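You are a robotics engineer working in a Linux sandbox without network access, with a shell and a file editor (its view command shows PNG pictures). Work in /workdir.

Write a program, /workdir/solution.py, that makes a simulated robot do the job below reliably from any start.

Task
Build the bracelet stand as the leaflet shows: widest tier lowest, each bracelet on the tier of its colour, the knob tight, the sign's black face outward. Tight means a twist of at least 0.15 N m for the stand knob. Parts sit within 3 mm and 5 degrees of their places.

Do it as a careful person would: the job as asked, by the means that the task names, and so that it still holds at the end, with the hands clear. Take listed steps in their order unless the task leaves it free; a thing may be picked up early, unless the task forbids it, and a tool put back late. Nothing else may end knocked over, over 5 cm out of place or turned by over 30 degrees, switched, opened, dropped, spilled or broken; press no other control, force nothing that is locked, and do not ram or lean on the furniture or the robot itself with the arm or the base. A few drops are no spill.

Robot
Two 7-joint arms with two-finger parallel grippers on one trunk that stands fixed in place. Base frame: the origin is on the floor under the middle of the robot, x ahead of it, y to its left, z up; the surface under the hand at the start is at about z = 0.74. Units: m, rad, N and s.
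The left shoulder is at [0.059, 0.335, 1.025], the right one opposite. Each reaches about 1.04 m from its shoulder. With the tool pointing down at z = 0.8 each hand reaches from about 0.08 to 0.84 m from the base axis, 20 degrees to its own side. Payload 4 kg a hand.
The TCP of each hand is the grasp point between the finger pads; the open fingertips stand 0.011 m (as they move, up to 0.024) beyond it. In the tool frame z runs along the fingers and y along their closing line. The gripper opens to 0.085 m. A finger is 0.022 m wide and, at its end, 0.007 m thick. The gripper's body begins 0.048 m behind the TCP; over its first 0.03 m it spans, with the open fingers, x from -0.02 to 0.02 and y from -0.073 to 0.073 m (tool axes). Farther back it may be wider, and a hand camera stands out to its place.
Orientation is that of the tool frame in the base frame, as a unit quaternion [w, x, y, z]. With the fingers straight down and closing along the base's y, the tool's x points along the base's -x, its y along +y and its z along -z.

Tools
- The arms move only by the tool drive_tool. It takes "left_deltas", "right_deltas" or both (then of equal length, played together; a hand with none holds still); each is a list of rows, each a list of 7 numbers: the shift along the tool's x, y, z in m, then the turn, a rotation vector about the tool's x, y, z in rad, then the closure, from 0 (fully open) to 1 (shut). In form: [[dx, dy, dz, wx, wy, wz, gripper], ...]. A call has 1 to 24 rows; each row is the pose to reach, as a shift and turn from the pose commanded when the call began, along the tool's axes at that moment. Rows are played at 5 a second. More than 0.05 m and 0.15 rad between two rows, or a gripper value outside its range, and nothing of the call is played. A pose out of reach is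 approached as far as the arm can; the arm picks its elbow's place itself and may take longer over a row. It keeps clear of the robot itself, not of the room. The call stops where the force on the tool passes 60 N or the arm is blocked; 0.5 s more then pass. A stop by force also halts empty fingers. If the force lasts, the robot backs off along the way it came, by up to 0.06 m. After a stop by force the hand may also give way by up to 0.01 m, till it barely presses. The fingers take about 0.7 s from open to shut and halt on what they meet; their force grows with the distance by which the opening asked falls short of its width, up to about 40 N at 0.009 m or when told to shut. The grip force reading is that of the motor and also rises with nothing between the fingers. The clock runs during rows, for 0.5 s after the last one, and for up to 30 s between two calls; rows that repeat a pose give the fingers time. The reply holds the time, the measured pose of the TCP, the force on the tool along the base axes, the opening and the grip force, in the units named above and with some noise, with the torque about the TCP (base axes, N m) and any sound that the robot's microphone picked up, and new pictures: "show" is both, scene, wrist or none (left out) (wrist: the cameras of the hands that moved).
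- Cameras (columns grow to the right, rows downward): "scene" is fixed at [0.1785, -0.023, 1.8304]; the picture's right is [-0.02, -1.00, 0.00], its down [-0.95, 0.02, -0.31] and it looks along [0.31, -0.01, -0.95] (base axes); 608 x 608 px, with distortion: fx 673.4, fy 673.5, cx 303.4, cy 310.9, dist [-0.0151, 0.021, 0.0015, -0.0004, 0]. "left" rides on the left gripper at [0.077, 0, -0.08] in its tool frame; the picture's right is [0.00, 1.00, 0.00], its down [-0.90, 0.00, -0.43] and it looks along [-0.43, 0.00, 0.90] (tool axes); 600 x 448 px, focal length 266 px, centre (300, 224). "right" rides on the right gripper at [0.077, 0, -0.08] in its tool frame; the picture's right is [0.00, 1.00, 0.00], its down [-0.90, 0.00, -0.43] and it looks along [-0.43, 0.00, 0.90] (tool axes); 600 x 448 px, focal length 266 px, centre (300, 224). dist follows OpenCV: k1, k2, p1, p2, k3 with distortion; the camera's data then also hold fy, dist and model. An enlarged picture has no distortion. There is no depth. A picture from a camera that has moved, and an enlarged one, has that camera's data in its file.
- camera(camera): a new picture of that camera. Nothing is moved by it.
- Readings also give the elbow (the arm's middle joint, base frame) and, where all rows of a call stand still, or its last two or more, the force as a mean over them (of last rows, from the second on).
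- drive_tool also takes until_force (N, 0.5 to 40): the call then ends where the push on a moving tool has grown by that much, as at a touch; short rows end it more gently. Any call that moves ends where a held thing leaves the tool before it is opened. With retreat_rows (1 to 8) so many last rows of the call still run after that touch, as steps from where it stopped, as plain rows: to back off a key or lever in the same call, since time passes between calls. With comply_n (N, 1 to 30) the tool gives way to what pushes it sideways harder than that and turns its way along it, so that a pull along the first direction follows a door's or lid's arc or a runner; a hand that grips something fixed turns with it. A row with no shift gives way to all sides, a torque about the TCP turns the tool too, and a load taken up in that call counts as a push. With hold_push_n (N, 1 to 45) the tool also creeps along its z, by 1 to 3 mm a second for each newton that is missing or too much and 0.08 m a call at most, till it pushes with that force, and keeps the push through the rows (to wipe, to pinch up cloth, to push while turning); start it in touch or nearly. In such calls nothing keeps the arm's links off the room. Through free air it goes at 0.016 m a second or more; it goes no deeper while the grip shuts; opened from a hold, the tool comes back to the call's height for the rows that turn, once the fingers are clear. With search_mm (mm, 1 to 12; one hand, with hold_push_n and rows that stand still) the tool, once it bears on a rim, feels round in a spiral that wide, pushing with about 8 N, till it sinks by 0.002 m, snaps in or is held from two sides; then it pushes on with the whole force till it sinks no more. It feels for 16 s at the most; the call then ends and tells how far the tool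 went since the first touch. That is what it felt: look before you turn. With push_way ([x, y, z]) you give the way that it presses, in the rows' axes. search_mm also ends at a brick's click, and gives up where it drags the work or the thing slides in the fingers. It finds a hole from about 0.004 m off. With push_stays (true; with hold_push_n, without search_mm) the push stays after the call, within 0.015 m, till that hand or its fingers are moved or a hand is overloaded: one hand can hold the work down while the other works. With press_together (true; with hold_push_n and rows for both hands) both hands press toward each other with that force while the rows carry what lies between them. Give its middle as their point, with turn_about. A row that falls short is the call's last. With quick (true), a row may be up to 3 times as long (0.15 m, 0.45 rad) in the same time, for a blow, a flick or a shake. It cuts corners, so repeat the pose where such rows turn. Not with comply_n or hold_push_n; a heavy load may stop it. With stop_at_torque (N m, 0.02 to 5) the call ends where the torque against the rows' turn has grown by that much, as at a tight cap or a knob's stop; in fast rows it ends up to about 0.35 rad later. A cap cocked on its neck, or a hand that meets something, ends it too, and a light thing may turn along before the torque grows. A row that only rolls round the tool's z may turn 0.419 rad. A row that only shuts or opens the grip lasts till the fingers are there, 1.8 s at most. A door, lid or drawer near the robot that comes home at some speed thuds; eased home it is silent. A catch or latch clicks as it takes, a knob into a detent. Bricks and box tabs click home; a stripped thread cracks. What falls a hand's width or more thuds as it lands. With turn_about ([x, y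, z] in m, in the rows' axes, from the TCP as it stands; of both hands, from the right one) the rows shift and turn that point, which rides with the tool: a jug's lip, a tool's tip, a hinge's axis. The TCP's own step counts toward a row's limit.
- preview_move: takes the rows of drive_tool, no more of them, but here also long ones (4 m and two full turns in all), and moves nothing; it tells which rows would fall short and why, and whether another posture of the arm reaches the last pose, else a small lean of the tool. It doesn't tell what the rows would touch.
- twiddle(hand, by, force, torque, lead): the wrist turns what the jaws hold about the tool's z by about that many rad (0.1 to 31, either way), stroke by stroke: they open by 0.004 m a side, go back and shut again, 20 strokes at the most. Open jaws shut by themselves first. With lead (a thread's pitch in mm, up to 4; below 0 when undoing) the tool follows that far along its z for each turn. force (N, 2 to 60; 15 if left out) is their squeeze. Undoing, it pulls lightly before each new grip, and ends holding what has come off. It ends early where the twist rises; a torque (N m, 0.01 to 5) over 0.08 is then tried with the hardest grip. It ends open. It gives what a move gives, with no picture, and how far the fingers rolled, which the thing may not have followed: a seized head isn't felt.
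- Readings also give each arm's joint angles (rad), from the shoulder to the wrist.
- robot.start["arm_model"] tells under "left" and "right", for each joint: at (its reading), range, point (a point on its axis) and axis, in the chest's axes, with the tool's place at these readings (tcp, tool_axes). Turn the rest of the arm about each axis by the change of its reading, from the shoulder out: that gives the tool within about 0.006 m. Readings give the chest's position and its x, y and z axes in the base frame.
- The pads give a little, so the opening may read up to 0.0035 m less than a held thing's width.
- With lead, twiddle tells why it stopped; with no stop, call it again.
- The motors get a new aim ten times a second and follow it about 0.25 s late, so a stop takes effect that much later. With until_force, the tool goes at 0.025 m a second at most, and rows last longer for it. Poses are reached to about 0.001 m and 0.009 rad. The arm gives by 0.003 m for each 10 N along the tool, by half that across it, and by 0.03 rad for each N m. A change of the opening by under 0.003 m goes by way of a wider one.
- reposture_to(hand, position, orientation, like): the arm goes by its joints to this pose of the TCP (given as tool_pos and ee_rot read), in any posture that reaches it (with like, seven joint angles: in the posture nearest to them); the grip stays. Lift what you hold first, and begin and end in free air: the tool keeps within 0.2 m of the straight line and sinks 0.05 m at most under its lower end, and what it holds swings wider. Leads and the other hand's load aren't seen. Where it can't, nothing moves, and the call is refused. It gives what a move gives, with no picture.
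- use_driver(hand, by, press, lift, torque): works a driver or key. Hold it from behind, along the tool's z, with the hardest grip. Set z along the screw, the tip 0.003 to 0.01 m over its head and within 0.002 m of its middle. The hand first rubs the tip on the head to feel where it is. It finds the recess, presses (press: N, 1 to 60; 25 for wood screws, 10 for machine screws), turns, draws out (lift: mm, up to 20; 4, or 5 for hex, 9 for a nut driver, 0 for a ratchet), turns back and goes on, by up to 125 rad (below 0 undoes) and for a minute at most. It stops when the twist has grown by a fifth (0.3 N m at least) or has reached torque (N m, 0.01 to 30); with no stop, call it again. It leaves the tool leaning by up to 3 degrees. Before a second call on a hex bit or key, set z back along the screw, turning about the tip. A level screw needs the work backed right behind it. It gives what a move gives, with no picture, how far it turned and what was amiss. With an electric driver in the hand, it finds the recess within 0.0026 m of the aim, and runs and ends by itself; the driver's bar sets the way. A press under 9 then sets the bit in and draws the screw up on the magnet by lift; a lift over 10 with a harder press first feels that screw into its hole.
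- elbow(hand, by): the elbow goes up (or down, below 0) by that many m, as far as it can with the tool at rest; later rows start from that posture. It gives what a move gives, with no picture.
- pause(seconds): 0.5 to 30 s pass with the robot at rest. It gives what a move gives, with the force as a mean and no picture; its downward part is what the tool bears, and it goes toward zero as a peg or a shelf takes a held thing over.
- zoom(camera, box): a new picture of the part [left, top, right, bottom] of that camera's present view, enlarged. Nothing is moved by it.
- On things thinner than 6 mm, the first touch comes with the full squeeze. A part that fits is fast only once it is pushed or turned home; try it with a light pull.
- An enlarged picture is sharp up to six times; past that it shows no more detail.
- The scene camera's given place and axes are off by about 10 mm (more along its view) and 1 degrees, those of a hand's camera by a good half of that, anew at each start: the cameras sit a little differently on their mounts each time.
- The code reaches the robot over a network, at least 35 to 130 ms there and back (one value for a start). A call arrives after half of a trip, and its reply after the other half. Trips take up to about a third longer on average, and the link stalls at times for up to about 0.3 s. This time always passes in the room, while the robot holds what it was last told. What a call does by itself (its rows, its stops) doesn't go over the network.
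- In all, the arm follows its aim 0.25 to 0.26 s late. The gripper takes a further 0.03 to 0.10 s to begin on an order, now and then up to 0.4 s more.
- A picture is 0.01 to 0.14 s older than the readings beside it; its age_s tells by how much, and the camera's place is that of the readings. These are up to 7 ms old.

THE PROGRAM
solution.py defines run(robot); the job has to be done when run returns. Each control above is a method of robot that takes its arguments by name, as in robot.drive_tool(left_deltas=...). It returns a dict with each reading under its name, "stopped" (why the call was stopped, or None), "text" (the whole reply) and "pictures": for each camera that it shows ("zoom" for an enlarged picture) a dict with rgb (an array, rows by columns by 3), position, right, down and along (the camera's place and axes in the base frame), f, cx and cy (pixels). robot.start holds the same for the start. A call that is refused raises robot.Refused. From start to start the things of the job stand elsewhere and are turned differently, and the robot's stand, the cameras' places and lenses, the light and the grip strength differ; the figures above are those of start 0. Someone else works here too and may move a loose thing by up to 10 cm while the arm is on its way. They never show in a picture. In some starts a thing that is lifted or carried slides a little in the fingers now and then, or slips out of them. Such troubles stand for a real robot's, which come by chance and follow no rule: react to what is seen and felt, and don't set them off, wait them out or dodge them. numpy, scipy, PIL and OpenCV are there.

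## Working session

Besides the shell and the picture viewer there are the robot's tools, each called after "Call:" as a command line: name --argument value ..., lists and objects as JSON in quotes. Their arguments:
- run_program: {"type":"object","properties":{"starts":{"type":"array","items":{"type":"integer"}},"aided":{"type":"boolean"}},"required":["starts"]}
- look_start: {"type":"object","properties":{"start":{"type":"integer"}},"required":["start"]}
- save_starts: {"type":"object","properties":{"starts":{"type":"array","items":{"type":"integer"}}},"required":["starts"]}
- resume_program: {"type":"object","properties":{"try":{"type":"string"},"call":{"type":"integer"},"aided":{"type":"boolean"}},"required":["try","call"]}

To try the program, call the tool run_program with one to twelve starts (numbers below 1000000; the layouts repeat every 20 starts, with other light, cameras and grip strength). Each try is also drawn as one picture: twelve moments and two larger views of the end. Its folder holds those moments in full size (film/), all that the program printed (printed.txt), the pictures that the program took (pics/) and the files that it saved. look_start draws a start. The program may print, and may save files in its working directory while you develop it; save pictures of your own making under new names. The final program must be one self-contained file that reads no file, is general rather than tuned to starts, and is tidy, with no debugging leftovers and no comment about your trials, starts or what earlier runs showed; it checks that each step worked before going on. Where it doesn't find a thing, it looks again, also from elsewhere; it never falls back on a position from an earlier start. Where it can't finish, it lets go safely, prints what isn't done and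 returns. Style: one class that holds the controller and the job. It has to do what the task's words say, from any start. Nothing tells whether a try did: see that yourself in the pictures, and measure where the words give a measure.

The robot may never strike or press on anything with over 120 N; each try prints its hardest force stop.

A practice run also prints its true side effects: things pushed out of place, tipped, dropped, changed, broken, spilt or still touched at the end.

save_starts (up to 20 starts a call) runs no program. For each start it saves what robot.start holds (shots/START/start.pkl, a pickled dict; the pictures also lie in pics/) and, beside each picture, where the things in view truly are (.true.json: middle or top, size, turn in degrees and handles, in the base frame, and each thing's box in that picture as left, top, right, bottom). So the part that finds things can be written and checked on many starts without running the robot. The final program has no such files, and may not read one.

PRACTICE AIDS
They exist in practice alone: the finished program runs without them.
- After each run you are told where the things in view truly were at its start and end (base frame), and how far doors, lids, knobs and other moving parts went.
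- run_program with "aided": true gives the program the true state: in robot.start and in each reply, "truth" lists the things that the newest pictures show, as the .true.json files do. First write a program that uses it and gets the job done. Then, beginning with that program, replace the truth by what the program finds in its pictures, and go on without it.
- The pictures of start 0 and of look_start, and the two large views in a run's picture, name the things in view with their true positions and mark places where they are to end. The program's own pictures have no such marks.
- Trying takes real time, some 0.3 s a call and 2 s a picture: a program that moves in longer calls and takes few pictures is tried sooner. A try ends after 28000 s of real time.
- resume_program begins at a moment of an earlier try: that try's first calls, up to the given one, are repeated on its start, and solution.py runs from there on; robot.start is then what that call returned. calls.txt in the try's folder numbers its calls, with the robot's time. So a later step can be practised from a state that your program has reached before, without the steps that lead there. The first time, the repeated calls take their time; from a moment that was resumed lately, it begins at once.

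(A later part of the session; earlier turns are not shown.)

```bash
cd /workdir && cat src/60_job.py
```

```text
# ---------------------------------------------------------------- the job

TABLE_MIDDLE = np.array([0.52, -0.03])
FOUND = 0.4                               # the least score of a find that counts
ATTEMPTS = 10
HOVER = 0.045
KNOB_RANGE = 0.4                          # from the base; a brass nut that lies farther off is no part of the stand
KNOB_TORQUE, KNOB_PITCH = 0.25, 1.25      # N m, mm
KNOB_START_TURN = 1.5
PEG_PLAY = 2.25 * DEG                     # how far a tier turns either way on its peg
SIGN_TILT = 8 * DEG
# Where the knob's hole is felt for, round the middle of the stud.
FEELERS = [np.zeros(3)] + [turn(UP * angle * DEG)[0] * radius * MM for first, radius in ((0, 1.5), (30, 2.8))
                           for angle in first + np.array((0, 180, 60, 240, 120, 300))]
# Yaw and tilt in degrees, distance, and the slopes at which a tier is off the camera's axis.
CALIBRATION_VIEWS = ((0, -25, 0.3, 0.6, 0.1), (0, 0, 0.2, -0.6, -0.25), (60, 20, 0.3, -0.6, -0.25),
                     (120, -25, 0.3, -0.6, 0.1), (120, 20, 0.22, 0.6, -0.4), (180, -25, 0.2, 0, -0.1),
                     (180, 20, 0.25, -0.6, -0.4))


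class StandBuilder:
    """The controller of both arms, what is known of the table, and the steps of the job.

    A step that finds something amiss raises RuntimeError, and the part is begun anew.
    """

    def __init__(self, robot):
        self.robot, self.readings = robot, dict(robot.start)
        self.commanded = {hand: self.tool(hand) for hand in HANDS}
        self.opening = dict.fromkeys(HANDS, FULL_OPENING)
        self.mount = {camera: inverse(self.carrier(camera)) @ picture_frame(picture)
                      for camera, picture in robot.start["pictures"].items()}
        self.table_z, self.doubt, self.clutter = 0.74, 0.04, np.zeros((0, 3))
        self.held = self.earlier_view = None
        self.failures, self.chance = dict.fromkeys(HANDS, 0), np.random.default_rng(0)
        self.base, self.holder, self.leaflet = make_base(), make_holder(), make_leaflet()
        self.disc, self.knob, self.sign = make_disc(), make_knob(), make_sign()
        self.tiers, self.bracelets = ([make(level) for level in range(5)] for make in (make_tier, make_bracelet))
        self.steps = [part for pair in zip(self.tiers, self.bracelets) for part in pair]
        self.steps += [self.disc, self.knob, self.sign]
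        self.things = [self.leaflet, self.base, self.holder, self.sign, *self.tiers, self.disc, *self.bracelets, self.knob]

    # ------------------------------------------------------------ moving

    def call(self, control, **arguments):
        try:
            reply = getattr(self.robot, control)(**arguments)
        except self.robot.Refused as refusal:
            raise RuntimeError(f"{control} was refused ({refusal})") from refusal
        self.readings.update(reply)
        return reply

    def tool(self, hand):
        w, x, y, z = self.readings[f"{hand}_ee_rot"]
        return pose(self.readings[f"{hand}_tool_pos"], Rotation.from_quat([x, y, z, w]).as_matrix())

    def width(self, hand):
        return self.readings[f"{hand}_grip_width"]

    def above(self, hand, goal):
        return self.tool(hand)[2, 3] - goal[2, 3]

    def play(self, hand, poses, **options):
        """Drives through these poses; gives why the hand stopped short, or None."""
        rows = in_rows([self.commanded[hand], *poses])
        closure, pressing = float(1 - self.opening[hand] / FULL_OPENING), "hold_push_n" in options
        if pressing:
            options["push_way"] = (-self.tool(hand)[2, :3]).tolist()
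        while rows:
            batch = rows[:ROWS_A_CALL]
            deltas = [[*difference(self.commanded[hand], row).tolist(), closure] for row in batch]
            stopped = self.call("drive_tool", **{f"{hand}_deltas": deltas}, **options)["stopped"]
            off = np.linalg.norm(difference(self.tool(hand), batch[-1]).reshape(2, 3), axis=1)
            self.commanded[hand] = self.tool(hand) if stopped or pressing or any(off > (4.5 * MM, 0.04)) else batch[-1]
            if self.held:
                self.follow(hand)
            if stopped:
                return stopped
            rows = in_rows([self.commanded[hand], *rows[ROWS_A_CALL:]])
        return None

    def follow(self, hand):
        """Keeps up the pose of the held part, as long as the fingers have it."""
        if self.width(hand) < 0.95 * self.held.width - 3.5 * MM:
            self.held.part.lost, self.held = True, None
            raise RuntimeError("it slipped out of the fingers")
        self.held.part.pose = self.tool(hand) @ self.held.local

    def move(self, hand, *poses):
        """Drives through free air."""
        stopped = self.play(hand, poses)
        if stopped or np.abs(difference(self.tool(hand), poses[-1]) * np.repeat((1, 0.2), 3)).max() > 0.02:
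            raise RuntimeError(f"the {hand} hand fell short ({stopped})")

    def rise(self, hand, height):
        self.move(hand, shifted(self.commanded[hand], UP * height))

    def creep(self, hand, goal, force, row):
        """Goes to a pose in short rows, or till it touches; tells whether it touched."""
        start = self.commanded[hand]
        steps = np.linspace(0, difference(start, goal), int(apart(start, goal) / row) + 2)[1:]
        return bool(self.play(hand, [nudged(start, step) for step in steps], until_force=force))

    def lower(self, hand, depth, force, row=4 * MM):
        return self.creep(hand, shifted(self.commanded[hand], -UP * depth), force, row)

    def spin(self, hand, centre, angle, row, **options):
        """Turns the tool about the upright through centre."""
        angles = np.linspace(0, angle, int(abs(angle) / row) + 2)[1:]
        start = shifted(self.commanded[hand], -centre)
        return self.play(hand, [upright(centre, a) @ start for a in angles], **options)

    def settle(self, hand, goal, tolerance, point=(0, 0, 0)):
        """Takes out what the arm's friction leaves between the tool and its goal, as it shows at a point of the tool."""
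        for _ in range(8):
            error, off = difference(self.tool(hand), goal), place(goal - self.tool(hand), point)
            if np.hypot(*off[:2]) < tolerance and abs(off[2]) < 2 * MM and np.linalg.norm(error[3:]) < 0.012:
                break
            self.move(hand, *[nudged(self.commanded[hand], error)] * 2)

    def touch_down(self, hand, start, depth, point):
        """Goes exactly to start, and from there down by depth or till it touches; gives how far it sank."""
        self.move(hand, shifted(self.commanded[hand], UP * max(-self.above(hand, start), 0)), start)
        self.settle(hand, start, 0.4 * MM, point)
        self.lower(hand, depth, 3, 1.2 * MM)
        return -self.above(hand, start)

    def grip(self, hand, opening):
        self.opening[hand] = np.clip(opening, 0, FULL_OPENING)
        self.play(hand, [self.commanded[hand]])

    def heights(self, *without):
        clouds = [place(thing.pose, thing.cloud) for thing in self.things if thing.pose is not None and thing not in without]
        heights = height_map(np.vstack([TRUNK_CLOUD, self.clutter, *clouds]))
        return widened(heights, self.doubt) if self.doubt else heights

    def travel(self, hand, goal):
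        """Goes to a pose over whatever stands in the way."""
        body, carried = hand_cloud(self.opening[hand]), []
        if self.held:
            body, carried = np.vstack([body, place(self.held.local, self.held.part.cloud)]), [self.held.part]
        heights = widened(np.maximum(self.heights(*carried), self.table_z + 0.02), 0.027)
        self.move(hand, *route(hand, self.commanded[hand], goal, body, heights))

    def parked(self, hand):
        return apart(self.commanded[hand], rest_pose(hand)) == 0

    def park(self, hand):
        """Goes up, and from there to the posture in which the scene camera sees past the arm."""
        if not self.parked(hand):
            goal, here = rest_pose(hand), self.commanded[hand]
            high = shifted(here, UP * max(goal[2, 3] - here[2, 3], 0))
            if self.play(hand, [high]):       # a part that has just slipped out stops the first move
                self.play(hand, [high])
            x, y, z, w = Rotation.from_matrix(goal[:3, :3]).as_quat().tolist()
            self.call("reposture_to", hand=hand, position=goal[:3, 3].tolist(), orientation=[w, x, y, z], like=REST_JOINTS)
            self.commanded[hand], self.opening[hand] = goal, FULL_OPENING

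    def stand_back(self):
        """Frees the hands and takes them clear of the table."""
        if self.held:
            self.put_down(self.held.hand, self.held.part)
        for hand in HANDS:
            self.park(hand)

    # ------------------------------------------------------------ seeing

    def carrier(self, camera):
        return self.tool(camera) if camera in HANDS else np.eye(4)

    def look(self, camera):
        self.call("pause", seconds=0.5)
        return make_view(self.call("camera", camera=camera)["pictures"][camera], self.carrier(camera) @ self.mount[camera])

    def closer(self, hand, view, part):
        """An enlarged picture of a part, from where the hand has just taken this view."""
        spot, size = place(part.pose, part.cloud.mean(0)), np.array(view.rgb.shape[1::-1])
        radius = (1.25 * part.radius + (0.025 if part.lost else 0.008)) * pixels_per_metre(view, spot)
        half = size / size[1] * np.clip(radius, size[1] / 12, size[1] / 2)
        middle = np.clip(project(view, spot), half, size - half)
        window = np.round([*(middle - half), *(middle + half)]).astype(int).tolist()
        return self.past(make_view(self.call("zoom", camera=hand, box=window)["pictures"]["zoom"], view.camera), hand, part)

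    def past(self, view, hand, target):
        """The view, told of the fingers and the things that may hide the target."""
        near = [thing for thing in self.things if thing.name != target.name and thing.pose is not None
                and apart(thing.pose, target.pose) < 0.3 and thing.pose[2, 3] + thing.cloud[:, 2].max() > target.pose[2, 3] + 0.012]
        return changed(view, covers=[(finger_solids(self.width(hand)), self.tool(hand))]
                       + [(thing.solids, thing.pose) for thing in near])

    def survey(self):
        """Finds the loose things in the scene camera's picture; one that doesn't show keeps its place."""
        top = top_view(self.look("scene"), np.r_[TABLE_MIDDLE, self.table_z + 0.012], 0.66, self.table_z)
        for thing in self.things:
            if thing.lost:
                continue
            if not thing.mounted:
                self.find_on_table(top, thing)
            hide(top, [(shown.solids, shown.pose) for shown in (self.stand() if thing is self.base else [thing])
                       if shown.pose is not None])
        self.clutter = top.points[cv2.erode(top.maps["clutter"] * top.seen, np.ones((3, 3))) > 0.5] + UP * 0.006
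        return top.view

    def find_on_table(self, top, thing):
        """Seeks a thing at and near its last place or, if it has none, wherever it may be."""
        if thing is self.sign:
            searches = []
            if thing.pose is None and self.holder.pose is not None:
                thing.pose = self.holder.pose @ SIGN_IN_HOLDER
        elif thing.pose is not None:
            searches = [] if thing is self.holder else [(thing.pose, 0.01), (thing.pose, 0.13, 2)]
        elif thing is self.leaflet:
            searches = [(pose((0.72, 0, self.table_z)), 0.3, 0.5)]
        elif thing is self.knob:
            searches = [] if self.base.pose is None else [(pose(self.base.pose[:3, 3]), KNOB_RANGE, 2)]
        else:
            searches = [(pose((*TABLE_MIDDLE, self.table_z)), 0.6, 0.5)]
        for search in searches:
            score, found = find(top, thing, *search)
            if score >= FOUND:
                if thing.pose is None or apart(found, thing.pose) > 5 * MM:
                    self.relocate(thing, found)
                break

    def stand(self):
        return [self.base] + [part for part in self.steps if part.mounted]

    def relocate(self, thing, frame):
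        """Gives a thing its pose; what is mounted goes along with the base."""
        for part in self.stand()[1:] if thing is self.base else []:
            part.pose = frame @ inverse(thing.pose) @ part.pose
        thing.pose = frame

    def look_around(self, thing):
        """Seeks a thing that the scene camera doesn't show with the hands' cameras, all over the table."""
        for hand in HANDS:
            for x, y in ((0.38, 0.3), (0.62, 0.3), (0.62, 0.04), (0.38, 0.04)):
                if thing.pose is None:
                    self.travel(hand, aimed(np.array([x, y * SIDE[hand], self.table_z]), SIDE[hand] * np.pi / 2, -15 * DEG, 0.42))
                    covers = [(other.solids, other.pose) for other in self.things if other.pose is not None]
                    view = changed(self.look(hand), covers=covers + [(finger_solids(self.width(hand)), self.tool(hand))])
                    self.find_on_table(top_view(view, np.r_[TABLE_MIDDLE, self.table_z + 0.012], 0.66, self.table_z), thing)
            self.park(hand)
        if thing.pose is None and thing in self.steps:
            thing.pose, thing.lost = self.base.pose @ thing.seat, True
        if thing.pose is None:
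            raise RuntimeError(f"the {thing.name} is nowhere to be seen")

    def search(self, view, part, free):
        """Fits a part in a hand's view, at its supposed pose or where its colours show near that: (pose, share)."""
        top = top_view(view, part.pose[:3, 3] + UP * 0.01, 0.25, self.table_z)
        starts = (find(top, part, part.pose, 0.115, 2)[1], part.pose)
        return max((fit([view], part, start, free, 6 * MM) for start in starts), key=lambda result: result[1])

    def calibrate(self, hand):
        """Corrects the pose of a hand's camera from views of the tiers; gives those that it measured."""
        self.survey()
        tiers = [tier for tier in self.tiers if tier.pose is not None]
        if not tiers:
            raise RuntimeError("no tier shows")
        sets = np.array([[[aimed(tier.pose[:3, 3], first + SIDE[hand] * yaw * DEG, tilt * DEG, *aim)
                           for yaw, tilt, *aim in CALIBRATION_VIEWS] for first in np.arange(0, 360, 20) * DEG] for tier in tiers])
        crowd, body = crowding(self.heights()), hand_cloud(FULL_OPENING)
        best = cheapest(posture(hand, sets).effort.sum(-1), lambda *index: sum(crowd(hand, body, tool) for tool in sets[index]))
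        sightings, felt = [], UP * FELT * MM
        for tool in sets[best]:
            self.travel(hand, tool)
            wide = self.look(hand)
            for index, tier in enumerate(tiers):
                if not in_picture(wide, project(wide, tier.pose[:3, 3]), 0) or apart(wide.camera, tier.pose) > 0.42:
                    continue
                found, share = self.search(self.past(wide, hand, tier), tier, freedom(20, 20, 10))
< truncated lines 273-444 >
... 1].reshape(3, -1).T
        merit = np.minimum(room[map_cells(spots)], 0.15) - 0.15 * np.linalg.norm(spots - part.pose[:3, 3], axis=1)
        rests = resting_poses(part, spots[np.argmax(merit)], yaw_of(self.base.pose) + np.arange(0, 360, 30) * DEG)
        return rests, np.array([righting_cost(rest, crowd) or 2 * self.askew(part, rest) for rest in rests])

    def plan_turning(self, part, hands):
        """The best hand and grasp for setting a part on the table the right way up and round, or nearer to that."""
        grasps, (rests, rest_costs) = turning_grasps(part), self.rests(part)
        costs = np.array([awkwardness(np.array([part.pose, *rests]) @ grasp, self.table_z) for grasp in grasps])
        return self.easiest(part, hands, grasps, rests, lambda *_: costs[:, :1] + costs[:, 1:] + rest_costs)

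    def fetch(self, part, planner):
        """Grips a part, measuring it first if it stands on the table; gives what the planner found best."""
        hand, grasp, target = planner(part, HANDS)
        if self.standing(part):
            self.measure(hand, part, part.pose @ grasp)
            _, grasp, target = planner(part, [hand])
        self.pick(hand, part, grasp)
        return hand, grasp, target

    def pick(self, hand, part, grasp):
        """Grips a measured part, after a look at whether it is still there."""
        goal, width = part.pose @ grasp, width_of(part, grasp)
        self.opening[hand] = room_for(width)
        self.travel(hand, shifted(goal, UP * HOVER))
        found, share = fit([self.past(self.look(hand), hand, part)], part, part.pose, freedom(5, 5, 0.3), 3 * MM)
        if not part.lost and (share < 0.25 or apart(found, part.pose) > 3.5 * MM):
            raise RuntimeError("it has been moved")
        near = shifted(goal, UP * 0.022)
        touched = self.creep(hand, near, 8, 5 * MM)
        if not touched:
            self.settle(hand, near, np.clip((self.opening[hand] - width) / 8, 0.6 * MM, 1.5 * MM))
            touched = self.lower(hand, self.above(hand, goal), 8)
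        if touched and self.above(hand, goal) > 3 * MM:
            raise RuntimeError("the fingers met something on their way down")
        self.grip(hand, width - 16 * MM)
        if abs(self.width(hand) - width + 1.2 * MM) > (7 if part.kind == "bracelet" else 3) * MM:
            self.let_go(hand, part)
            raise RuntimeError("the fingers didn't close on it")
        local = inverse(self.tool(hand)) @ part.pose
        local[1, 3] = 0
        self.held = Record(hand=hand, part=part, local=local, width=self.width(hand))

    def let_go(self, hand, part):
        self.held = None
        self.grip(hand, room_for(self.width(hand)))
        self.rise(hand, HOVER + part.entry / 2)

    def put_down(self, hand, part):
        """Puts the held part on the table, upright if the hand can do that."""
        (rests, costs), grasp = self.rests(part), inverse(self.held.local)
        goals, crowd, body = rests @ grasp, crowding(self.heights(part)), hand_cloud(room_for(width_of(part, grasp)))
        costs += posture(hand, goals).effort + awkwardness(goals, self.table_z)
        goal = goals[cheapest(costs, lambda i: crowd(hand, body, goals[i]))]
        self.lower(hand, -0.025, 20)
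        self.travel(hand, shifted(goal, UP * 0.025))
        self.lower(hand, 0.035, 4, 2.5 * MM)
        part.pose = part.pose if part.lost else self.levelled(part)
        self.let_go(hand, part)

    # ------------------------------------------------------------ setting a part in its place

    def placing(self, seat):
        """The tool pose that has the held part on this seat."""
        return self.base.pose @ seat @ inverse(self.held.local)

    def set_down(self, hand, part, goal):
        """From over its goal, lowers a held tier, disc or bracelet; tells whether it got there."""
        near = shifted(goal, UP * (6 * MM if part.kind == "bracelet" else part.entry + 3.5 * MM))
        if not self.lower(hand, self.commanded[hand][2, 3] - near[2, 3], 5):
            self.settle(hand, near, 0.8 * MM)
            self.lower(hand, self.above(hand, goal) + 6 * MM, 5, 2.5 * MM)
        if part.kind == "bracelet":
            return self.above(hand, goal) < 5 * MM
        return self.above(hand, goal) < 3 * MM or self.work_in(hand, part, goal)

    def work_in(self, hand, part, goal):
        """Presses on a part that has stopped on its peg or stud, and turns it to and fro till it sinks."""
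        for angle in (7, -14, 7):
            self.spin(hand, part.pose[:3, 3], angle * DEG, DEG, hold_push_n=12, stop_at_torque=0.15)
            if self.above(hand, goal) < part.entry - 4 * MM:
                break
        else:
            self.play(hand, [self.commanded[hand]] * 3, hold_push_n=10, search_mm=4)
        self.lower(hand, part.entry + 5 * MM, 5, 2.5 * MM)
        return self.above(hand, goal) < 3 * MM

    def untwist(self, hand, centre, count):
        """Turns so many tiers from the clockwise end of their play to its middle, the lowest first."""
        for stroke in range(count):
            plays = (2 * (count - stroke) - 1) * (-1) ** stroke
            self.spin(hand, centre, plays * PEG_PLAY, 1.5 * DEG, stop_at_torque=0.12)

    def align(self, hand, tier):
        """Feels for the end of the stack's play, so as to leave this tier and those under it square with the base."""
        count = self.tiers.index(tier) + 1
        self.spin(hand, tier.pose[:3, 3], -(2 * count + 1) * PEG_PLAY, 0.7 * DEG, stop_at_torque=0.1)
        self.untwist(hand, tier.pose[:3, 3], count)

    def start_thread(self, hand, goal):
        """Feels for where the knob sinks deeper than with its rim on the stud, and gives it a first turn there."""
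        over, hole = shifted(goal, UP * (self.knob.entry + 3.5 * MM)), self.held.local[:3, 3]
        on_rim = self.touch_down(hand, shifted(over, over[:3, 1] * 5.5 * MM), 0.012, hole)
        if not any(self.touch_down(hand, shifted(over, off), 0.012, hole) > on_rim + 1.7 * MM for off in FEELERS):
            return False
        self.held = None
        self.spin(hand, self.knob.pose[:3, 3], -KNOB_START_TURN, 0.115, hold_push_n=6)
        self.lower(hand, 4 * MM, 3, 2 * MM)
        return True

    def square_up(self, hand):
        """Stands the sign on the base in front of the slot and grips it anew, so that it is level at a known height."""
        spot = pose(np.array([SLOT_X - 10, 0, BASE_TOP]) * MM)
        held, goal = self.held, self.placing(spot)
        self.move(hand, shifted(goal, UP * 0.035))
        self.lower(hand, 0.045, 3, 2 * MM)
        self.held = None
        self.grip(hand, 11 * MM)
        self.move(hand, shifted(self.commanded[hand], -UP * self.above(hand, goal)))
        self.grip(hand, 0)
        standing = self.tool(hand) @ held.local
        level = upright((*standing[:2, 3], (self.base.pose @ spot)[2, 3]), yaw_of(standing))
        self.held = changed(held, local=inverse(self.tool(hand)) @ level)

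    def slot_in(self, hand, goal, depth):
        """Dips the sign's near corner into a slot, draws it to the slot's end, and levels the sign as it goes down."""
        home = goal @ self.held.local
        outward = home[:3, 1] * np.sign((goal - home)[:3, 3] @ home[:3, 1])
        corner = home[:3, 3] + outward * SIGN_SIZE[1] * MM / 2
        tilted = pose(corner, turn(np.cross(UP, outward) * SIGN_TILT)) @ shifted(goal, -corner)
        starts = [shifted(tilted, UP * (depth + 4 * MM) + (across * home[:3, 0] - inward * outward) * MM)
                  for inward in (7, 16) for across in (0, 0.5, -0.5, 1, -1, 1.5, -1.5)]
        if not any(self.touch_down(hand, start, 9 * MM, place(inverse(goal), corner)) > 6.5 * MM for start in starts):
            return False
        self.creep(hand, shifted(self.commanded[hand], outward * 0.021), 4, 0.6 * MM)
        off = (self.tool(hand) - tilted)[:3, 3] * (1, 1, 0) + outward * 0.8 * MM
        self.creep(hand, shifted(goal, off - UP * 2 * MM), 5, 1.2 * MM)
        return self.above(hand, goal) < 2 * MM

    def insert(self, hand, part, seat):
        """Brings the held part to its seat, measuring both just before; the knob only onto its thread."""
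        for _ in range(4):
            self.lower(hand, -0.025, 20)
            self.travel(hand, vantage(part, self.placing(seat)))
            view = self.look(hand)
            if part is self.sign:
                self.measure_stand(hand, view, part)
                self.square_up(hand)
                self.measure_stand(hand, self.look(hand), part)
                self.rise(hand, 6 * MM)
                done = self.slot_in(hand, self.placing(seat), part.entry)
            else:
                self.measure_held(hand, view)
                self.measure_stand(hand, view, part)
                goal = self.placing(seat)
                self.move(hand, shifted(goal, UP * (part.entry + 0.018)))
                done = self.start_thread(hand, goal) if part is self.knob else self.set_down(hand, part, goal)
            if done:
                return
            self.rise(hand, part.entry)
        raise RuntimeError("it won't go into its place")

    def tighten(self, hand):
        """Screws the knob down and takes out the twist that this leaves between the tiers; tells whether it is tight."""
        self.held, self.knob.pose = None, self.base.pose @ self.knob.seat
        self.grip(hand, self.knob.width + 12 * MM)
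        pads = self.knob.pose[:3, 3] + UP * 17 * MM
        self.settle(hand, grasp_at(pads, attitude(tool_yaw(self.tool(hand))), self.knob.width), 0.8 * MM)
        for _ in range(5):
            stopped = self.call("twiddle", hand=hand, by=31, lead=KNOB_PITCH, torque=KNOB_TORQUE)["stopped"]
            self.commanded[hand] = self.tool(hand)
            if stopped:
                break
        if "twist" not in (stopped or ""):
            return False
        self.grip(hand, self.knob.width - 6 * MM)
        self.untwist(hand, self.tool(hand)[:3, 3], len(self.tiers))
        return True

    def inspect(self, hand, part, seat, grasp):
        """Measures a part that has been let go; gives how far it is off its seat, as a share of what is allowed."""
        if part is self.sign:
            part.pose = self.base.pose @ seat
        if part.kind in ("bracelet", "sign"):
            self.travel(hand, self.viewpoint(hand, part, part.pose @ grasp))
        elif part is not self.knob:
            self.travel(hand, vantage(part, part.pose @ grasp))
        view = self.look(hand)
        if part is self.sign:
            self.measure_stand(hand, view, part)
            part.pose = self.base.pose @ seat
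        view = self.past(view, hand, part) if part.kind in ("tier", "disc") else self.closer(hand, view, part)
        free = {"sign": (0.5, 1, 6, 3), "knob": (1.5, 1.5, 5), "bracelet": (5, 5, 1, 1)}.get(part.kind, (5, 5, 5, 3))
        found, share = fit([view], part, part.pose, freedom(*free), 5 * MM)
        if share < part.least_share:
            raise RuntimeError("it doesn't show in its place")
        angle = knot_turn(view, part, found, 30 * DEG) if part.kind == "bracelet" else None
        part.pose = found @ upright((0, 0, 0), angle or 0)
        off = difference(self.base.pose @ seat, part.pose)
        return max(np.hypot(*off[:2]) / (3 * MM), abs(off[2]) / (3.5 * MM), 0 if angle is None else abs(off[5]) / (5 * DEG))

    def correct(self, hand, bracelet, seat, grasp):
        """Sets a bracelet that lies a little off its seat right."""
        self.pick(hand, bracelet, grasp)
        self.move(hand, shifted(self.tool(hand), UP * 8 * MM), shifted(self.placing(seat), UP * 8 * MM))
        self.set_down(hand, bracelet, self.placing(seat))
        self.let_go(hand, bracelet)

    def handle(self, part):
        """Takes a part to its place, and checks that it sits there."""
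        hand, grasp, seat = self.fetch(part, self.plan)
        if not self.threaded(part):
            self.insert(hand, part, seat)
        if part.kind == "tier":
            self.align(hand, part)
        loose = part is self.knob and not self.tighten(hand)
        self.let_go(hand, part)
        off = self.inspect(hand, part, seat, grasp)
        for _ in range(3):
            if part.kind == "bracelet" and off > 0.7:
                self.correct(hand, part, seat, grasp)
                off = self.inspect(hand, part, seat, grasp)
        if loose or off > 1:
            raise RuntimeError("it isn't tight" if loose else "it sits off its place")
        part.mounted, part.lost = True, False
        self.base.dots = masked(self.base.dots, place(seat, part.dots.points))

    def locate(self, part):
        """Looks the table over, and makes sure of where a part is."""
        scene = self.survey()
        for thing in (self.leaflet, self.base, self.holder, part):
            if thing.pose is None:
                self.look_around(thing)
        if part.lost:
            self.examine(part, scene)
        else:
            self.earlier_view = scene

    def stage(self, part):
        """Finds a part and, if need be, sets it on the table so that it is ready to be taken to the stand."""
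        for _ in range(5):
            self.locate(part)
            if self.ready(part):
                return
            self.fetch(part, self.plan_turning)
            self.stand_back()
        raise RuntimeError("it won't stand the right way")

    def mount_part(self, part):
        """One attempt at a part. After a second setback it counts as lost; after every fourth it is sought afresh."""
        try:
            self.stage(part)
            self.handle(part)
        except RuntimeError:
            part.setbacks += 1
            for hand in HANDS:
                self.failures[hand] += not self.parked(hand)
            if not self.held and part.setbacks % 4 == 0:
                self.forget([part])
            elif not self.held and part.pose is not None:
                part.lost |= part.setbacks > 1
            raise
        self.failures = dict.fromkeys(HANDS, 0)

    def retried(self, name, step, *arguments):
        for _ in range(ATTEMPTS):
            try:
                self.stand_back()
                return step(*arguments)
            except RuntimeError as trouble:
                print(f"{name}: {trouble}")
        raise RuntimeError(f"gave up on the {name}")

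    def prepare(self):
        self.calibrate_scene([tier for hand in HANDS for tier in self.retried(f"{hand} camera", self.calibrate, hand)])

    def build(self):
        try:
            self.prepare()
            for part in self.steps:
                self.retried(part.name, self.mount_part, part)
            print("The stand is built.")
        except RuntimeError as trouble:
            print(f"Stopped: {trouble}. Not done:", ", ".join(part.name for part in self.steps if not part.mounted))
        with suppress(RuntimeError):
            self.stand_back()


def run(robot):
    StandBuilder(robot).build()
```

```bash
cd /workdir && sed -n 268,446p src/60_job.py
```

```text
            wide = self.look(hand)
            for index, tier in enumerate(tiers):
                if not in_picture(wide, project(wide, tier.pose[:3, 3]), 0) or apart(wide.camera, tier.pose) > 0.42:
                    continue
                found, share = self.search(self.past(wide, hand, tier), tier, freedom(20, 20, 10))
                if share > 0.7:
                    sightings.append((wide, index, project(wide, found[:3, 3] + felt)))
                    tier.pose = pose((*found[:2, 3], self.table_z))
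        self.park(hand)
        if len(sightings) < 6:
            raise RuntimeError("it saw too few tiers")
        spots = np.array([(*tier.pose[:2, 3], self.table_z) + felt for tier in tiers])
        step, spots, errors = adjust_camera(sightings, spots, (0.05, 2 * MM if hand == HANDS[0] else 0.3 * MM), (4 * MM, 0.6 * DEG))
        if errors.max() > 3:
            raise RuntimeError("its views of the tiers disagree")
        self.mount[hand] = nudged(self.mount[hand], step)
        self.table_z = spots[0, 2] - felt[2]
        return [(tiers[index], spots[index]) for index in {index for _, index, _ in sightings}]

    def calibrate_scene(self, measured):
        """Corrects the scene camera's pose by tiers whose felts' middles are known."""
        self.forget(self.things)
        view = self.survey()
        sightings = [(view, index, project(view, tier.pose[:3, 3] + UP * FELT * MM))
                     for index, (tier, _) in enumerate(measured) if tier.pose is not None]
        step = adjust_camera(sightings, np.array([spot for _, spot in measured]), (MM, 0.1 * MM), (0.015, DEG))[0]
        self.mount["scene"], self.doubt = nudged(self.mount["scene"], step), 0
        self.forget(self.things)

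    def forget(self, things):
        """Has these things sought anew all over the table; the sign is found by its holder."""
        for thing in things + [self.holder] * (self.sign in things):
            thing.pose, thing.lost = None, False

    def viewpoint(self, hand, part, grasp, taken=()):
        """A tool pose near this grasp with a clear view of the part, unlike those taken; it varies after setbacks."""
        tools, costs = viewpoints(part)
        arm = posture(hand, tools)
        costs += arm.effort + 0.2 * np.abs(arm.roll - posture(hand, grasp).roll)
        costs += self.failures[hand] * self.chance.random(len(costs))
        costs += sum(4 * ramp(tools[:, :3, :3] @ CAMERA_AXIS @ view.camera[:3, 2], 0.55, 1) for view in taken)
        sight = CAMERA_PLACE + np.outer(np.arange(0, 0.19 if part.lost else 0.13, 0.005), CAMERA_AXIS)
        crowd, body = crowding(self.heights(*[part] * part.lost)), np.vstack([hand_cloud(self.opening[hand]), sight])
        return tools[cheapest(costs, lambda i: crowd(hand, body, tools[i]))]

    def measure(self, hand, part, grasp):
        """Looks at a part from near its grasp, and takes its pose from that."""
        self.travel(hand, self.viewpoint(hand, part, grasp))
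        wide = self.look(hand)
        free = freedom(10, 10, 0.3, 0, 6 * (part is self.sign))
        rough, _ = self.search(self.past(wide, hand, part), part, free)
        view = self.closer(hand, wide, changed(part, pose=rough))
        found, share = fit([view], part, rough, free, 4 * MM)
        angle = {"tier": label_turn, "bracelet": knot_turn}.get(part.kind, lambda *_: 0)(view, part, found)
        if share < part.least_share or angle is None:
            raise RuntimeError("it can't be measured where it was seen")
        part.pose = found @ upright((0, 0, 0), angle)

    def measure_stand(self, hand, view, part):
        """Takes the stand's pose from its base, and from the topmost part that this one goes on."""
        guide = [self.base, *(other for other in (*self.tiers, self.disc) if other.mounted and part is not self.sign)][-1]
        base_view = self.past(view, hand, self.base)
        starts = [nudged(self.base.pose, np.r_[x, y, 0, 0, 0, 0] * MM) for x, y in ((0, 0), (8, 8), (8, -8), (-8, 8), (-8, -8))]
        frame, share = max((fit([base_view], self.base, start, freedom(6, 6, 0.5, 0, 4), 6 * MM) for start in starts),
                           key=lambda result: result[1] - 5 * apart(result[0], self.base.pose))
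        if guide is not self.base:
            start = (frame if share > self.base.least_share else self.base.pose) @ guide.seat
            found, share = fit([self.past(view, hand, guide)], guide, start, freedom(6, 6, 0.3), 4 * MM)
            frame = found @ inverse(guide.seat)
        if share < guide.least_share:
            raise RuntimeError("the stand isn't where it was")
        self.relocate(self.base, frame)

    def measure_held(self, hand, view):
        """Takes the pose of the held part in the hand from the picture; of the knob it shows too little for more than a check."""
        part, tool = self.held.part, self.tool(hand)
        view = changed(view, covers=[(finger_solids(self.width(hand)), tool)])
        found, share = fit([view], part, part.pose, np.array([6 * MM, MM, 4 * MM, 0.3 * DEG, 4 * DEG, 0]), 5 * MM, tool)
        if share < part.least_share or (part is self.knob and apart(found, part.pose) > 3 * MM):
            raise RuntimeError("it doesn't sit in the fingers as it should")
        if part is not self.knob:
            part.pose, self.held.local = found, inverse(tool) @ found

    # ------------------------------------------------------------ recovering a lost part

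    def weighed(self, view, part, reach, cell=CELL):
        """A top view round a lost part, with the evidence for its materials."""
        view = changed(view, covers=[*view.covers, (self.leaflet.solids, self.leaflet.pose)])
        others = [thing for thing in self.things if thing.pose is not None and thing not in (part, self.leaflet)]
        return weigh(top_view(view, place(part.pose, part.middle), reach, self.table_z, cell), part, others)

    def look_round(self, part):
        """Views of a lost part from three sides, and enlarged ones."""
        hand = min(HANDS, key=lambda hand: self.failures[hand] // 3 - SIDE[hand] * part.pose[1, 3] / 0.2)
        views, zooms = [], []
        for _ in range(3):
            self.travel(hand, self.viewpoint(hand, part, self.commanded[hand], views))
            views.append(changed(self.look(hand), covers=[(finger_solids(self.width(hand)), self.tool(hand))]))
            zooms.append(self.closer(hand, views[-1], part))
        self.park(hand)
        return views, zooms

    def examine(self, part, scene):
        """Finds where and how a lost part lies: by the scene camera's view, or else near where it was last."""
        clutter, self.clutter = self.clutter, self.clutter[:0]
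        heights, last = np.maximum(self.heights(part, self.leaflet), self.table_z), place(part.pose, part.middle)
        part.pose = centred(part, np.r_[last[:2], heights[map_cells(last)]])
        score, spot = whereabouts(self.weighed(scene, part, 0.4), part, heights, self.earlier_view)
        if score < 0.15:
            finds = [whereabouts(self.weighed(view, part, 0.18), part, heights) for view in self.look_round(part)[0]]
            spot = max(finds, key=lambda find: find[0])[1]
        part.pose, self.clutter = centred(part, spot), clutter[np.linalg.norm(clutter - spot, axis=1) > 0.09]
        views, zooms = self.look_round(part)
        cell = 0.7 * MM if part is self.knob else CELL
        part.pose = pose_of_lost([self.weighed(view, part, 70 * cell, cell) for view in views], zooms, part, self.table_z)
        if self.standing(part):
            part.pose, part.lost = self.levelled(part), False

    def levelled(self, part):
        """A part's pose if it stood upright where it is: on the table or, the sign, in its holder."""
        spot = np.r_[place(part.pose, part.middle)[:2], self.table_z]
        level = upright(spot, yaw_of(part.pose))
        return level @ SIGN_IN_HOLDER if part is self.sign and apart(level, self.holder.pose) < 0.01 else level

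    def standing(self, part):
        return np.linalg.norm(place(part.pose - self.levelled(part), part.cloud), axis=1).max() < 6 * MM

    def threaded(self, part):
        return part is self.knob and apart(part.pose, self.base.pose @ part.seat) < part.entry

    def askew(self, part, frame):
        """How far the sign in this pose faces away from the front of the stand; other parts may face any way."""
        return abs(wrapped(yaw_of(frame) - yaw_of(self.base.pose))) * (part is self.sign)

    def ready(self, part):
        """Whether one grasp can take a part from where it is to its place."""
        return self.threaded(part) or (self.standing(part) and self.askew(part, part.pose) < 65 * DEG)

    # ------------------------------------------------------------ taking a part

    def easiest(self, part, hands, grasps, places, cost_for):
        """The hand, the grasp and the index of the place with which a part is moved most easily.

        cost_for(hand, tools) gives what else the tool poses cost that put it down, by grasp and place.
        """
        takes, puts, costs = part.pose @ grasps, places[None] @ grasps[:, None], []
        bodies = [hand_cloud(room_for(width_of(part, grasp))) for grasp in grasps]
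        at_take, at_put = (crowding(self.heights(part), ground_of(part, frame) + (2 * MM if lean_of(frame) > TIPPED else -2 * MM))
                           for frame in (part.pose, places[0]))
        for hand in hands:
            take, lift, put = (posture(hand, tools) for tools in (takes[:, None], shifted(takes[:, None], UP * 0.1), puts))
            rolls = np.abs(take.roll - put.roll) + np.abs(take.roll - posture(hand, self.commanded[hand]).roll)
            crowded = [[at_take(hand, body, tool) + self.failures[hand] * self.chance.uniform(0.5, 1.5)]
                       for body, tool in zip(bodies, takes)]
            costs.append(np.maximum(take.effort, lift.effort) + put.effort + 0.1 * rolls + crowded + cost_for(hand, puts))
        i, j, k = cheapest(np.array(costs), lambda i, j, k: at_put(hands[i], bodies[j], puts[j, k]))
        return hands[i], grasps[j], k

    def plan(self, part, hands):
        """The best hand, grasp (in the part's frame) and seat (in the base's) for taking a part to the stand."""
        grasps, grasp_costs = grasps_of(part)
        angles = np.arange(0, 360, 15)
        seats = np.array(turned(part.seat, angles))
        seat_costs = np.where(angles % (360 / part.repeats) == 0, 0, 8 if part.kind == "bracelet" else np.inf)

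        def cost_for(hand, puts):
            threading = np.maximum(KNOB_START_TURN - posture(hand, puts).roll - 2.5, 0) * (part is self.knob)
            return posture(hand, vantage(part, puts)).effort + 3 * threading + grasp_costs[:, None] + seat_costs

        hand, grasp, seat = self.easiest(part, hands, grasps, self.base.pose @ seats, cost_for)
        return hand, grasp, seats[seat]

    def rests(self, part):
        """The poses in which a part can be left at a spot with room all round, and what each costs."""
        heights = self.heights(part)
        room, crowd = cv2.distanceTransform(np.uint8(heights == 0), cv2.DIST_L2, 5) * MAP_CELL, crowding(heights)
        spots = np.mgrid[0.3:0.62:0.01, -0.4:0.32:0.01, self.table_z:self.table_z + 1].reshape(3, -1).T
        merit = np.minimum(room[map_cells(spots)], 0.15) - 0.15 * np.linalg.norm(spots - part.pose[:3, 3], axis=1)
        rests = resting_poses(part, spots[np.argmax(merit)], yaw_of(self.base.pose) + np.arange(0, 360, 30) * DEG)
```

```bash
cd /workdir && cat src/50_plan.py; cat exp/drops2.py
```

```text
# ---------------------------------------------------------------- reach and clearance

SIDE = {"left": 1, "right": -1}
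UPPER_ARM, FOREARM, WRIST_TO_TCP = 0.4208, 0.3144, 0.3095
ELBOW_SWIVEL = 20 * DEG
REST_JOINTS = [-1.4, 0.3, -1.1, 1.6, 0.3, 1.4, 1.9]
TRUNK_CLOUD = np.mgrid[-0.1:0.15:0.003, -0.45:0.45:0.003, 0.9:1].reshape(3, -1).T
MAP_CELL, MAP_CORNER, MAP_SHAPE = 3 * MM, np.array([-0.2, -1.0]), (480, 660)
ROW_SHIFT, ROW_TURN, ROWS_A_CALL = 0.044, 0.12, 18
TIPPED = 8 * DEG                          # the lean from which a part no longer counts as upright
HOPELESS = 70                             # the cost from which a pose isn't tried


def shoulder_of(hand):
    return np.array([0.06, 0.335 * SIDE[hand], 1.025])


def rest_pose(hand):
    return pose((0.33, 0.55 * SIDE[hand], 1.1), attitude(SIDE[hand] * np.pi / 2))


def posture(hand, tools):
    """The elbow-up postures for these tool poses; strain is 0 at ease and 1 at a joint's limit."""
    shoulder, along = shoulder_of(hand), tools[..., :3, 2]
    wrist = tools[..., :3, 3] - WRIST_TO_TCP * along
    stretch = np.linalg.norm(wrist - shoulder, axis=-1)
    ray = unit(wrist - shoulder)
    leftward = unit(np.cross(UP, ray))
    swivel = (ELBOW_SWIVEL * SIDE[hand] - 0.9 * dot(along, leftward))[..., None]
    out = np.cos(swivel) * np.cross(ray, leftward) + np.sin(swivel) * leftward
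    foot = (UPPER_ARM ** 2 - FOREARM ** 2 + stretch ** 2) / (2 * stretch)
    elbow = shoulder + ray * foot[..., None] + out * np.sqrt(np.maximum(UPPER_ARM ** 2 - foot ** 2, 0))[..., None]
    forearm = unit(wrist - elbow)
    elbow_axis, bent = np.cross(out, ray), np.cross(forearm, along)
    hinge = unit(bent * np.sign(dot(bent, elbow_axis))[..., None] + 0.3 * elbow_axis)
    twist = np.arccos(np.clip(dot(hinge, elbow_axis), -1, 1))
    bend = np.arccos(np.clip(dot(forearm, along), -1, 1))
    roll = np.arctan2(dot(hinge, tools[..., :3, 0]), -dot(hinge, tools[..., :3, 1]))
    limits = ((stretch, 0.66, 0.722), (stretch, 0.36, 0.27), (twist, 0.8, 1.2), (bend, 1.7, 1.98),
              (np.abs(roll), 2.2, 2.9))
    strain = np.max([(value - easy) / (limit - easy) for value, easy, limit in limits], 0).clip(0)
    return Record(effort=2 * strain ** 2 + 20 * (strain > 1), roll=roll, elbow=elbow, wrist=wrist)


def map_cells(points):
    cells = np.clip(((points[..., :2] - MAP_CORNER) / MAP_CELL).astype(int), 0, np.array(MAP_SHAPE) - 1)
    return cells[..., 0], cells[..., 1]


def height_map(points):
    heights = np.zeros(MAP_SHAPE, np.float32)
    points = points[np.argsort(points[:, 2])]
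    heights[map_cells(points)] = points[:, 2]
    return heights


def widened(heights, margin):
    size = 2 * round(margin / MAP_CELL) + 1
    return cv2.dilate(heights, cv2.getStructuringElement(cv2.MORPH_ELLIPSE, (size, size))) + min(margin, 0.02)


def rise_needed(heights, hand, body, tool):
    """How far the tool has to rise for the hand's body and the forearm to be over the heights."""
    arm = posture(hand, tool)
    points = np.vstack([place(tool, body), np.linspace(arm.wrist, arm.elbow, 30) - 0.07 * UP])
    return (heights[map_cells(points)] - points[:, 2]).max()


def crowding(heights, level=0.0):
    """A function that gives the cost of a tool pose: the nearer to things that rise over this level, the more."""
    maps = [(widened(heights * (heights > level), margin * MM), cost)
            for margin, cost in ((21, 0), (12, 0.5), (6, 2), (3, 5), (0, 10))]

    def cost_of(hand, body, tool):
        for wide, cost in maps:
            rise = rise_needed(wide, hand, body, tool)
            if rise <= 0:
                return cost
        return 25 + rise / MM

    return cost_of


def cheapest(costs, more_cost):
    """The index with the least cost, where the slow more_cost(*index) is added only as far as needed."""
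    least, best = HOPELESS, None
    for flat in np.argsort(costs, axis=None):
        index = np.unravel_index(flat, costs.shape)
        if costs[index] >= least:
            break
        cost = costs[index] + more_cost(*index)
        if cost < least:
            least, best = cost, index
    if best is None:
        raise RuntimeError("no hand can get at it")
    return best


def swing(hand, start, goal, angle, ease, leaning):
    """Poses from start to goal round the shoulder, yawing by angle.

    An ease under 1 changes the reach early. leaning is the share of the way in which the tool
    gives up its first tilt, and that in which it takes on its last.
    """
    centre = shoulder_of(hand) * [1, 1, 0]
    (x0, y0, z0), (x1, y1, z1) = start[:3, 3] - centre, goal[:3, 3] - centre
    first, last = (turn_vector(attitude(tool_yaw(tool)).T @ tool[:3, :3]) for tool in (start, goal))
    count = int(max(apart(start, goal) / 0.035, np.hypot(angle, np.linalg.norm(last - first)) / 0.11)) + 2
    path = []
    for share in np.linspace(0, 1, count):
        eased = share ** ease if ease >= 1 else 1 - (1 - share) ** (1 / ease)
        radius = np.interp(eased, (0, 1), (np.hypot(x0, y0), np.hypot(x1, y1)))
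        bearing = np.interp(share, (0, 1), (np.arctan2(y0, x0), np.arctan2(y1, x1)))
        position = centre + [radius * np.cos(bearing), radius * np.sin(bearing), z0 + (z1 - z0) * share]
        tilt = first * ramp(share, leaning, 0) + last * ramp(share, 1 - leaning, 1)
        path.append(pose(position, attitude(tool_yaw(start) + angle * share) @ turn(tilt)))
    path = np.array(path)
    arm = posture(hand, path[1:-1]).wrist - shoulder_of(hand)
    stretch = np.linalg.norm(arm, axis=1, keepdims=True)
    path[1:-1, :2, 3] += unit(arm[:, :2]) * (np.clip(stretch, 0.31, 0.7) - stretch)
    return path


def route(hand, start, goal, body, heights):
    """The easiest way from start to goal that keeps the body over the heights."""
    short = wrapped(tool_yaw(goal) - tool_yaw(start))
    options = []
    for angle in (short, short - np.copysign(2 * np.pi, short)):
        for ease, leaning in ((1, 1), (0.4, 1), (2.5, 1), (1, 0.3), (0.4, 0.3), (2.5, 0.3)):
            path = swing(hand, start, goal, angle, ease, leaning)
            needed = path[:, 2, 3] + [max(rise_needed(heights, hand, body, tool), 0) for tool in path]
            rows = np.arange(len(path))
            path[:, 2, 3] = (needed - 0.035 * np.maximum(np.abs(rows - rows[:, None]) - 1, 0)).max(1)
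            cost = posture(hand, path).effort.max() + 0.02 * len(path) + 3 * (path[:, 2, 3].max() - 1) + 0.1 * (ease != 1)
            options.append((cost, list(path)))
            if posture(hand, path).effort.max() < 1:
                break
    path = min(options, key=lambda option: option[0])[1]
    # A pose is repeated where the way bends, since the arm follows late and would cut the corner.
    if apart(start, path[0]) > 0.005:
        path.insert(0, path[0])
    return path + [path[-1]] * int(apart(goal, path[-1]) > 0.005) + [goal]


def in_rows(poses):
    """The poses after the first, with as many between them as the limits of a row ask for."""
    rows = []
    for first, second in zip(poses, poses[1:]):
        step = difference(first, second)
        count = int(max(np.linalg.norm(step[:3]) / ROW_SHIFT, np.linalg.norm(step[3:]) / ROW_TURN)) + 1
        rows += [nudged(first, step * (i + 1) / count) for i in range(count)]
    return rows


def grasp_at(point, rotation, width):
    """The tool pose whose pads hold this point near their tips."""
    return pose(point - rotation[:, 2] * (fingertip(width) - 7 * MM), rotation)


def width_of(part, grasp):
    """How wide a part is between the fingers; the sign may be held along any of its axes."""
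    return SIGN_SIZE[np.argmax(np.abs(grasp[:3, 1]))] * MM if part.kind == "sign" else part.width


def room_for(width):
    return min(width + (10 if width < 12 * MM else 20) * MM, FULL_OPENING)


def lowest(points, frames):
    """The height of the lowest of these points, in each of these frames."""
    return (frames[..., 2, :3] @ points.T).min(-1) + frames[..., 2, 3]


def grasps_of(part):
    """The tool poses that hold a part, in its own frame, and what each costs."""
    options = []
    if part.kind == "sign":
        for side in (-1, 1):
            for lean in (45, 50, 55, 60, 65):
                grasp = grasp_at(np.array([0, 20 * side, 36]) * MM, attitude(side * np.pi / 2, -lean * DEG), part.width)
                options.append((grasp, 0.01 * lean))
    else:
        for yaw in np.arange(0, 360, 10) * DEG:
            off_knot = abs(np.sin(yaw)) if part.kind == "bracelet" else 0
            for tilt in np.array((0, -12, 12, -24, 24)) * DEG:
                height = part.floor + 7 * MM * np.cos(tilt) + 9 * MM * abs(np.sin(tilt))
                if off_knot < 0.8:
                    options.append((grasp_at(UP * height, attitude(yaw, tilt), part.width),
                                    (20 if part.kind == "knob" else 6) * tilt ** 2 + 0.5 * off_knot))
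    return tuple(np.array(column) for column in zip(*options))


def ground_of(part, frame):
    """How low the fingertips may go on a part in this pose."""
    return frame[2, 3] + part.floor if lean_of(frame) < TIPPED else lowest(part.cloud, frame) + MM


def turning_grasps(part):
    """The tool poses, in a part's frame, that close about level on it as it lies."""
    grasps = [] if part.kind in SMALL_PARTS else list(grasps_of(part)[0])
    closings = {"sign": [*np.eye(3), *-np.eye(3)], "knob": [turn(UP * yaw * DEG)[0] for yaw in range(0, 360, 15)]}
    for closing in closings.get(part.kind, []):
        across = part.pose[:3, :3] @ closing
        down = unit(across * across[2] - UP + 1e-6)
        for tilt in np.arange(-60, 61, 5 if part.kind == "sign" else 10) * DEG:
            rotation = turn(across * tilt) @ np.c_[np.cross(across, down), across, down]
            width = width_of(part, inverse(part.pose) @ pose(rotation=rotation))
            tool = grasp_at(place(part.pose, UP * part.waist), rotation, width)
            lift = max(ground_of(part, part.pose) - lowest(finger_cloud(width), tool), 0)
            grasps.append(inverse(part.pose) @ shifted(tool, UP * lift))
    slopes = np.abs((part.pose @ grasps)[:, 2, 1])
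    return np.array(grasps)[slopes < slopes.min() + 0.15]


def resting_poses(part, spot, yaws):
    """The poses at a spot in which a part can be left: upright or, if it is small, also on its sides or its top."""
    ways = ((0, 0), (90, 0), (90, 90), (90, 180), (90, 270), (180, 0)) if part.kind in SMALL_PARTS else ((0, 0),)
    rests = [pose(spot, turn(UP * yaw) @ turn((0, lean * DEG, 0)) @ turn(UP * spin * DEG)) for lean, spin in ways for yaw in yaws]
    return np.array([shifted(rest, UP * max(spot[2] - lowest(part.cloud, rest), 0)) for rest in rests])


def righting_cost(rest, crowd):
    """What it will cost to set a part upright that is left in this pose."""
    top = rest[:3, 2]
    if abs(top[2]) > 0.5:
        return 0 if top[2] > 0 else 16
    bearing, body = np.arctan2(top[1], top[0]), hand_cloud(FULL_OPENING)
    tools = [pose(rest[:3, 3] + UP * 0.02, attitude(bearing + yaw * DEG, tilt * DEG)) for yaw, tilt in ((0, -50), (180, 40))]
    return 8 + min(posture(hand, tool).effort + crowd(hand, body, tool) for hand in HANDS for tool in tools)


def awkwardness(tools, table_z):
    """What it costs that the tool leans in these poses, and that the palm comes near the table."""
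    return 3 * (1 + tools[..., 2, 2]) + 2 * np.maximum(table_z + 0.02 - lowest(PALM_CLOUD, tools), 0) / MM


def aimed(spot, yaw, tilt, distance, right=0.0, down=0.0):
    """The tool pose whose camera sees a spot from this distance, off its axis by these slopes."""
    rotation = attitude(yaw, tilt)
    ray = unit(CAMERA_AXIS + [0, right, 0] + down * np.cross(CAMERA_AXIS, [0, 1, 0]))
    return pose(spot - rotation @ (CAMERA_PLACE + distance * ray), rotation)


def viewpoints(part):
    """Tool poses from which a part can be measured, and what each costs."""
    tilts = (15, 3, -10) if part.lost else {"tier": (17, 5), "sign": (20, 0, -20, -40)}.get(part.kind, (-17, -5))
    spot, near = place(part.pose, part.cloud.mean(0)), 0.23 if part.lost else 0.21 if part.kind == "tier" else 0.19
    options = []
    for yaw in np.arange(0, 360, 15) * DEG:
        for rank, tilt in enumerate(tilts):
            for distance, cost in ((near, 0), (0.3, 1.5)):
                tool = aimed(spot, yaw, tilt * DEG, distance)
                facing = unit(place(inverse(part.pose) @ tool, CAMERA_PLACE))[0]
                options.append((tool, cost + (2 * ramp(facing, -0.3, 0.1) if part.kind == "sign" else rank)))
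    return tuple(np.array(column) for column in zip(*options))


def vantage(part, tools, rise=0.07):
    """From where a hand that holds a part for these placing poses sees the stand past it."""
    result = np.array(tools)
    across, along = result[..., :3, 0], result[..., :3, 2]
    if part.kind == "sign":
        result[..., :3, 3] += UP * (part.entry + 0.04) - rise * unit(along * (1, 1, 0))
    else:
        back = (part.entry + rise + CAMERA_PLACE[0] * across[..., 2:]) / along[..., 2:]
        result[..., :3, 3] += back * along - CAMERA_PLACE[0] * across
    return result


def drop(b,hand,part,rng):
    b.lower(hand,-0.025,20); here=part.pose[:3,3].copy()
    others=[t for t in b.things if t.pose is not None and t is not part and t.kind not in('leaflet',) and t.pose[0,3]<0.66 and apart(t.pose,part.pose)<0.3]
    goal=b.commanded[hand]
    if part.kind in('knob','sign') or not others:
        spot=here+(b.base.pose[:3,3]-here)*rng.uniform(0,0.5); spot[2]=b.table_z+rng.uniform(0.07,0.16)
        if part.kind=='knob': goal=goal@pose(rotation=turn((0,rng.uniform(0.25,0.6)*rng.choice([-1,1]),0)))
    else:
        o=others[rng.integers(len(others))]; a=rng.uniform(0,6.28)
        spot=o.pose[:3,3]+np.array([np.cos(a),np.sin(a),0])*(rng.uniform(0.04,0.08)+0.03*(o is b.base)); spot[2]=b.table_z+rng.uniform(0.08,0.14)
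    b.travel(hand,shifted(goal,spot-here))
    b.held=None; b.opening[hand]=min(b.width(hand)+0.012,FULL_OPENING); part.lost=True
    b.play(hand,[shifted(b.commanded[hand],rng.normal(0,0.005,3)*i) for i in (1,2,3)])
def experiment(b):
    b.prepare(); b.survey(); rng=np.random.default_rng(int(abs(b.base.pose[0,3]*1e4+b.base.pose[1,3]*1e3)))
    k=rng.permutation(5); real=b.handle
    def handle(part):
        hand,grasp,seat=b.plan(part,HANDS); b.measure(hand,part,part.pose@grasp)
        t=DEV.truth[TN(part)]; say('#### recovered',part.name,'setbacks',part.setbacks,'tilt',t['tilt'],t['foot_top_z'],err(part,part.pose))
    b.handle=handle
    for part in (b.sign,b.knob,b.bracelets[k[1]],b.tiers[k[0]],b.sign,b.knob):
        if part.lost or part.pose is None: continue
        try:
            b.stand_back(); part.setbacks=0; b.stage(part); say('==== drop',part.name)
            hand,grasp,seat=b.fetch(part,b.plan); drop(b,hand,part,rng); part.setbacks=1; b.failures[hand]=1
            b.park(hand); b.call('camera',camera='scene'); t=DEV.truth[TN(part)]
            say('#### fell',part.name,'at',t['centre'],'tilt',t['tilt'],'yaw',t['yaw'],t['foot_top_z'])
            if t['centre'][2]>0.7: b.retried(part.name,b.mount_part,part)
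        except RuntimeError as e: say('!! exp',e)
    b.stand_back()
DEV_ATTEMPTS,DEV_STATES=4,True
```

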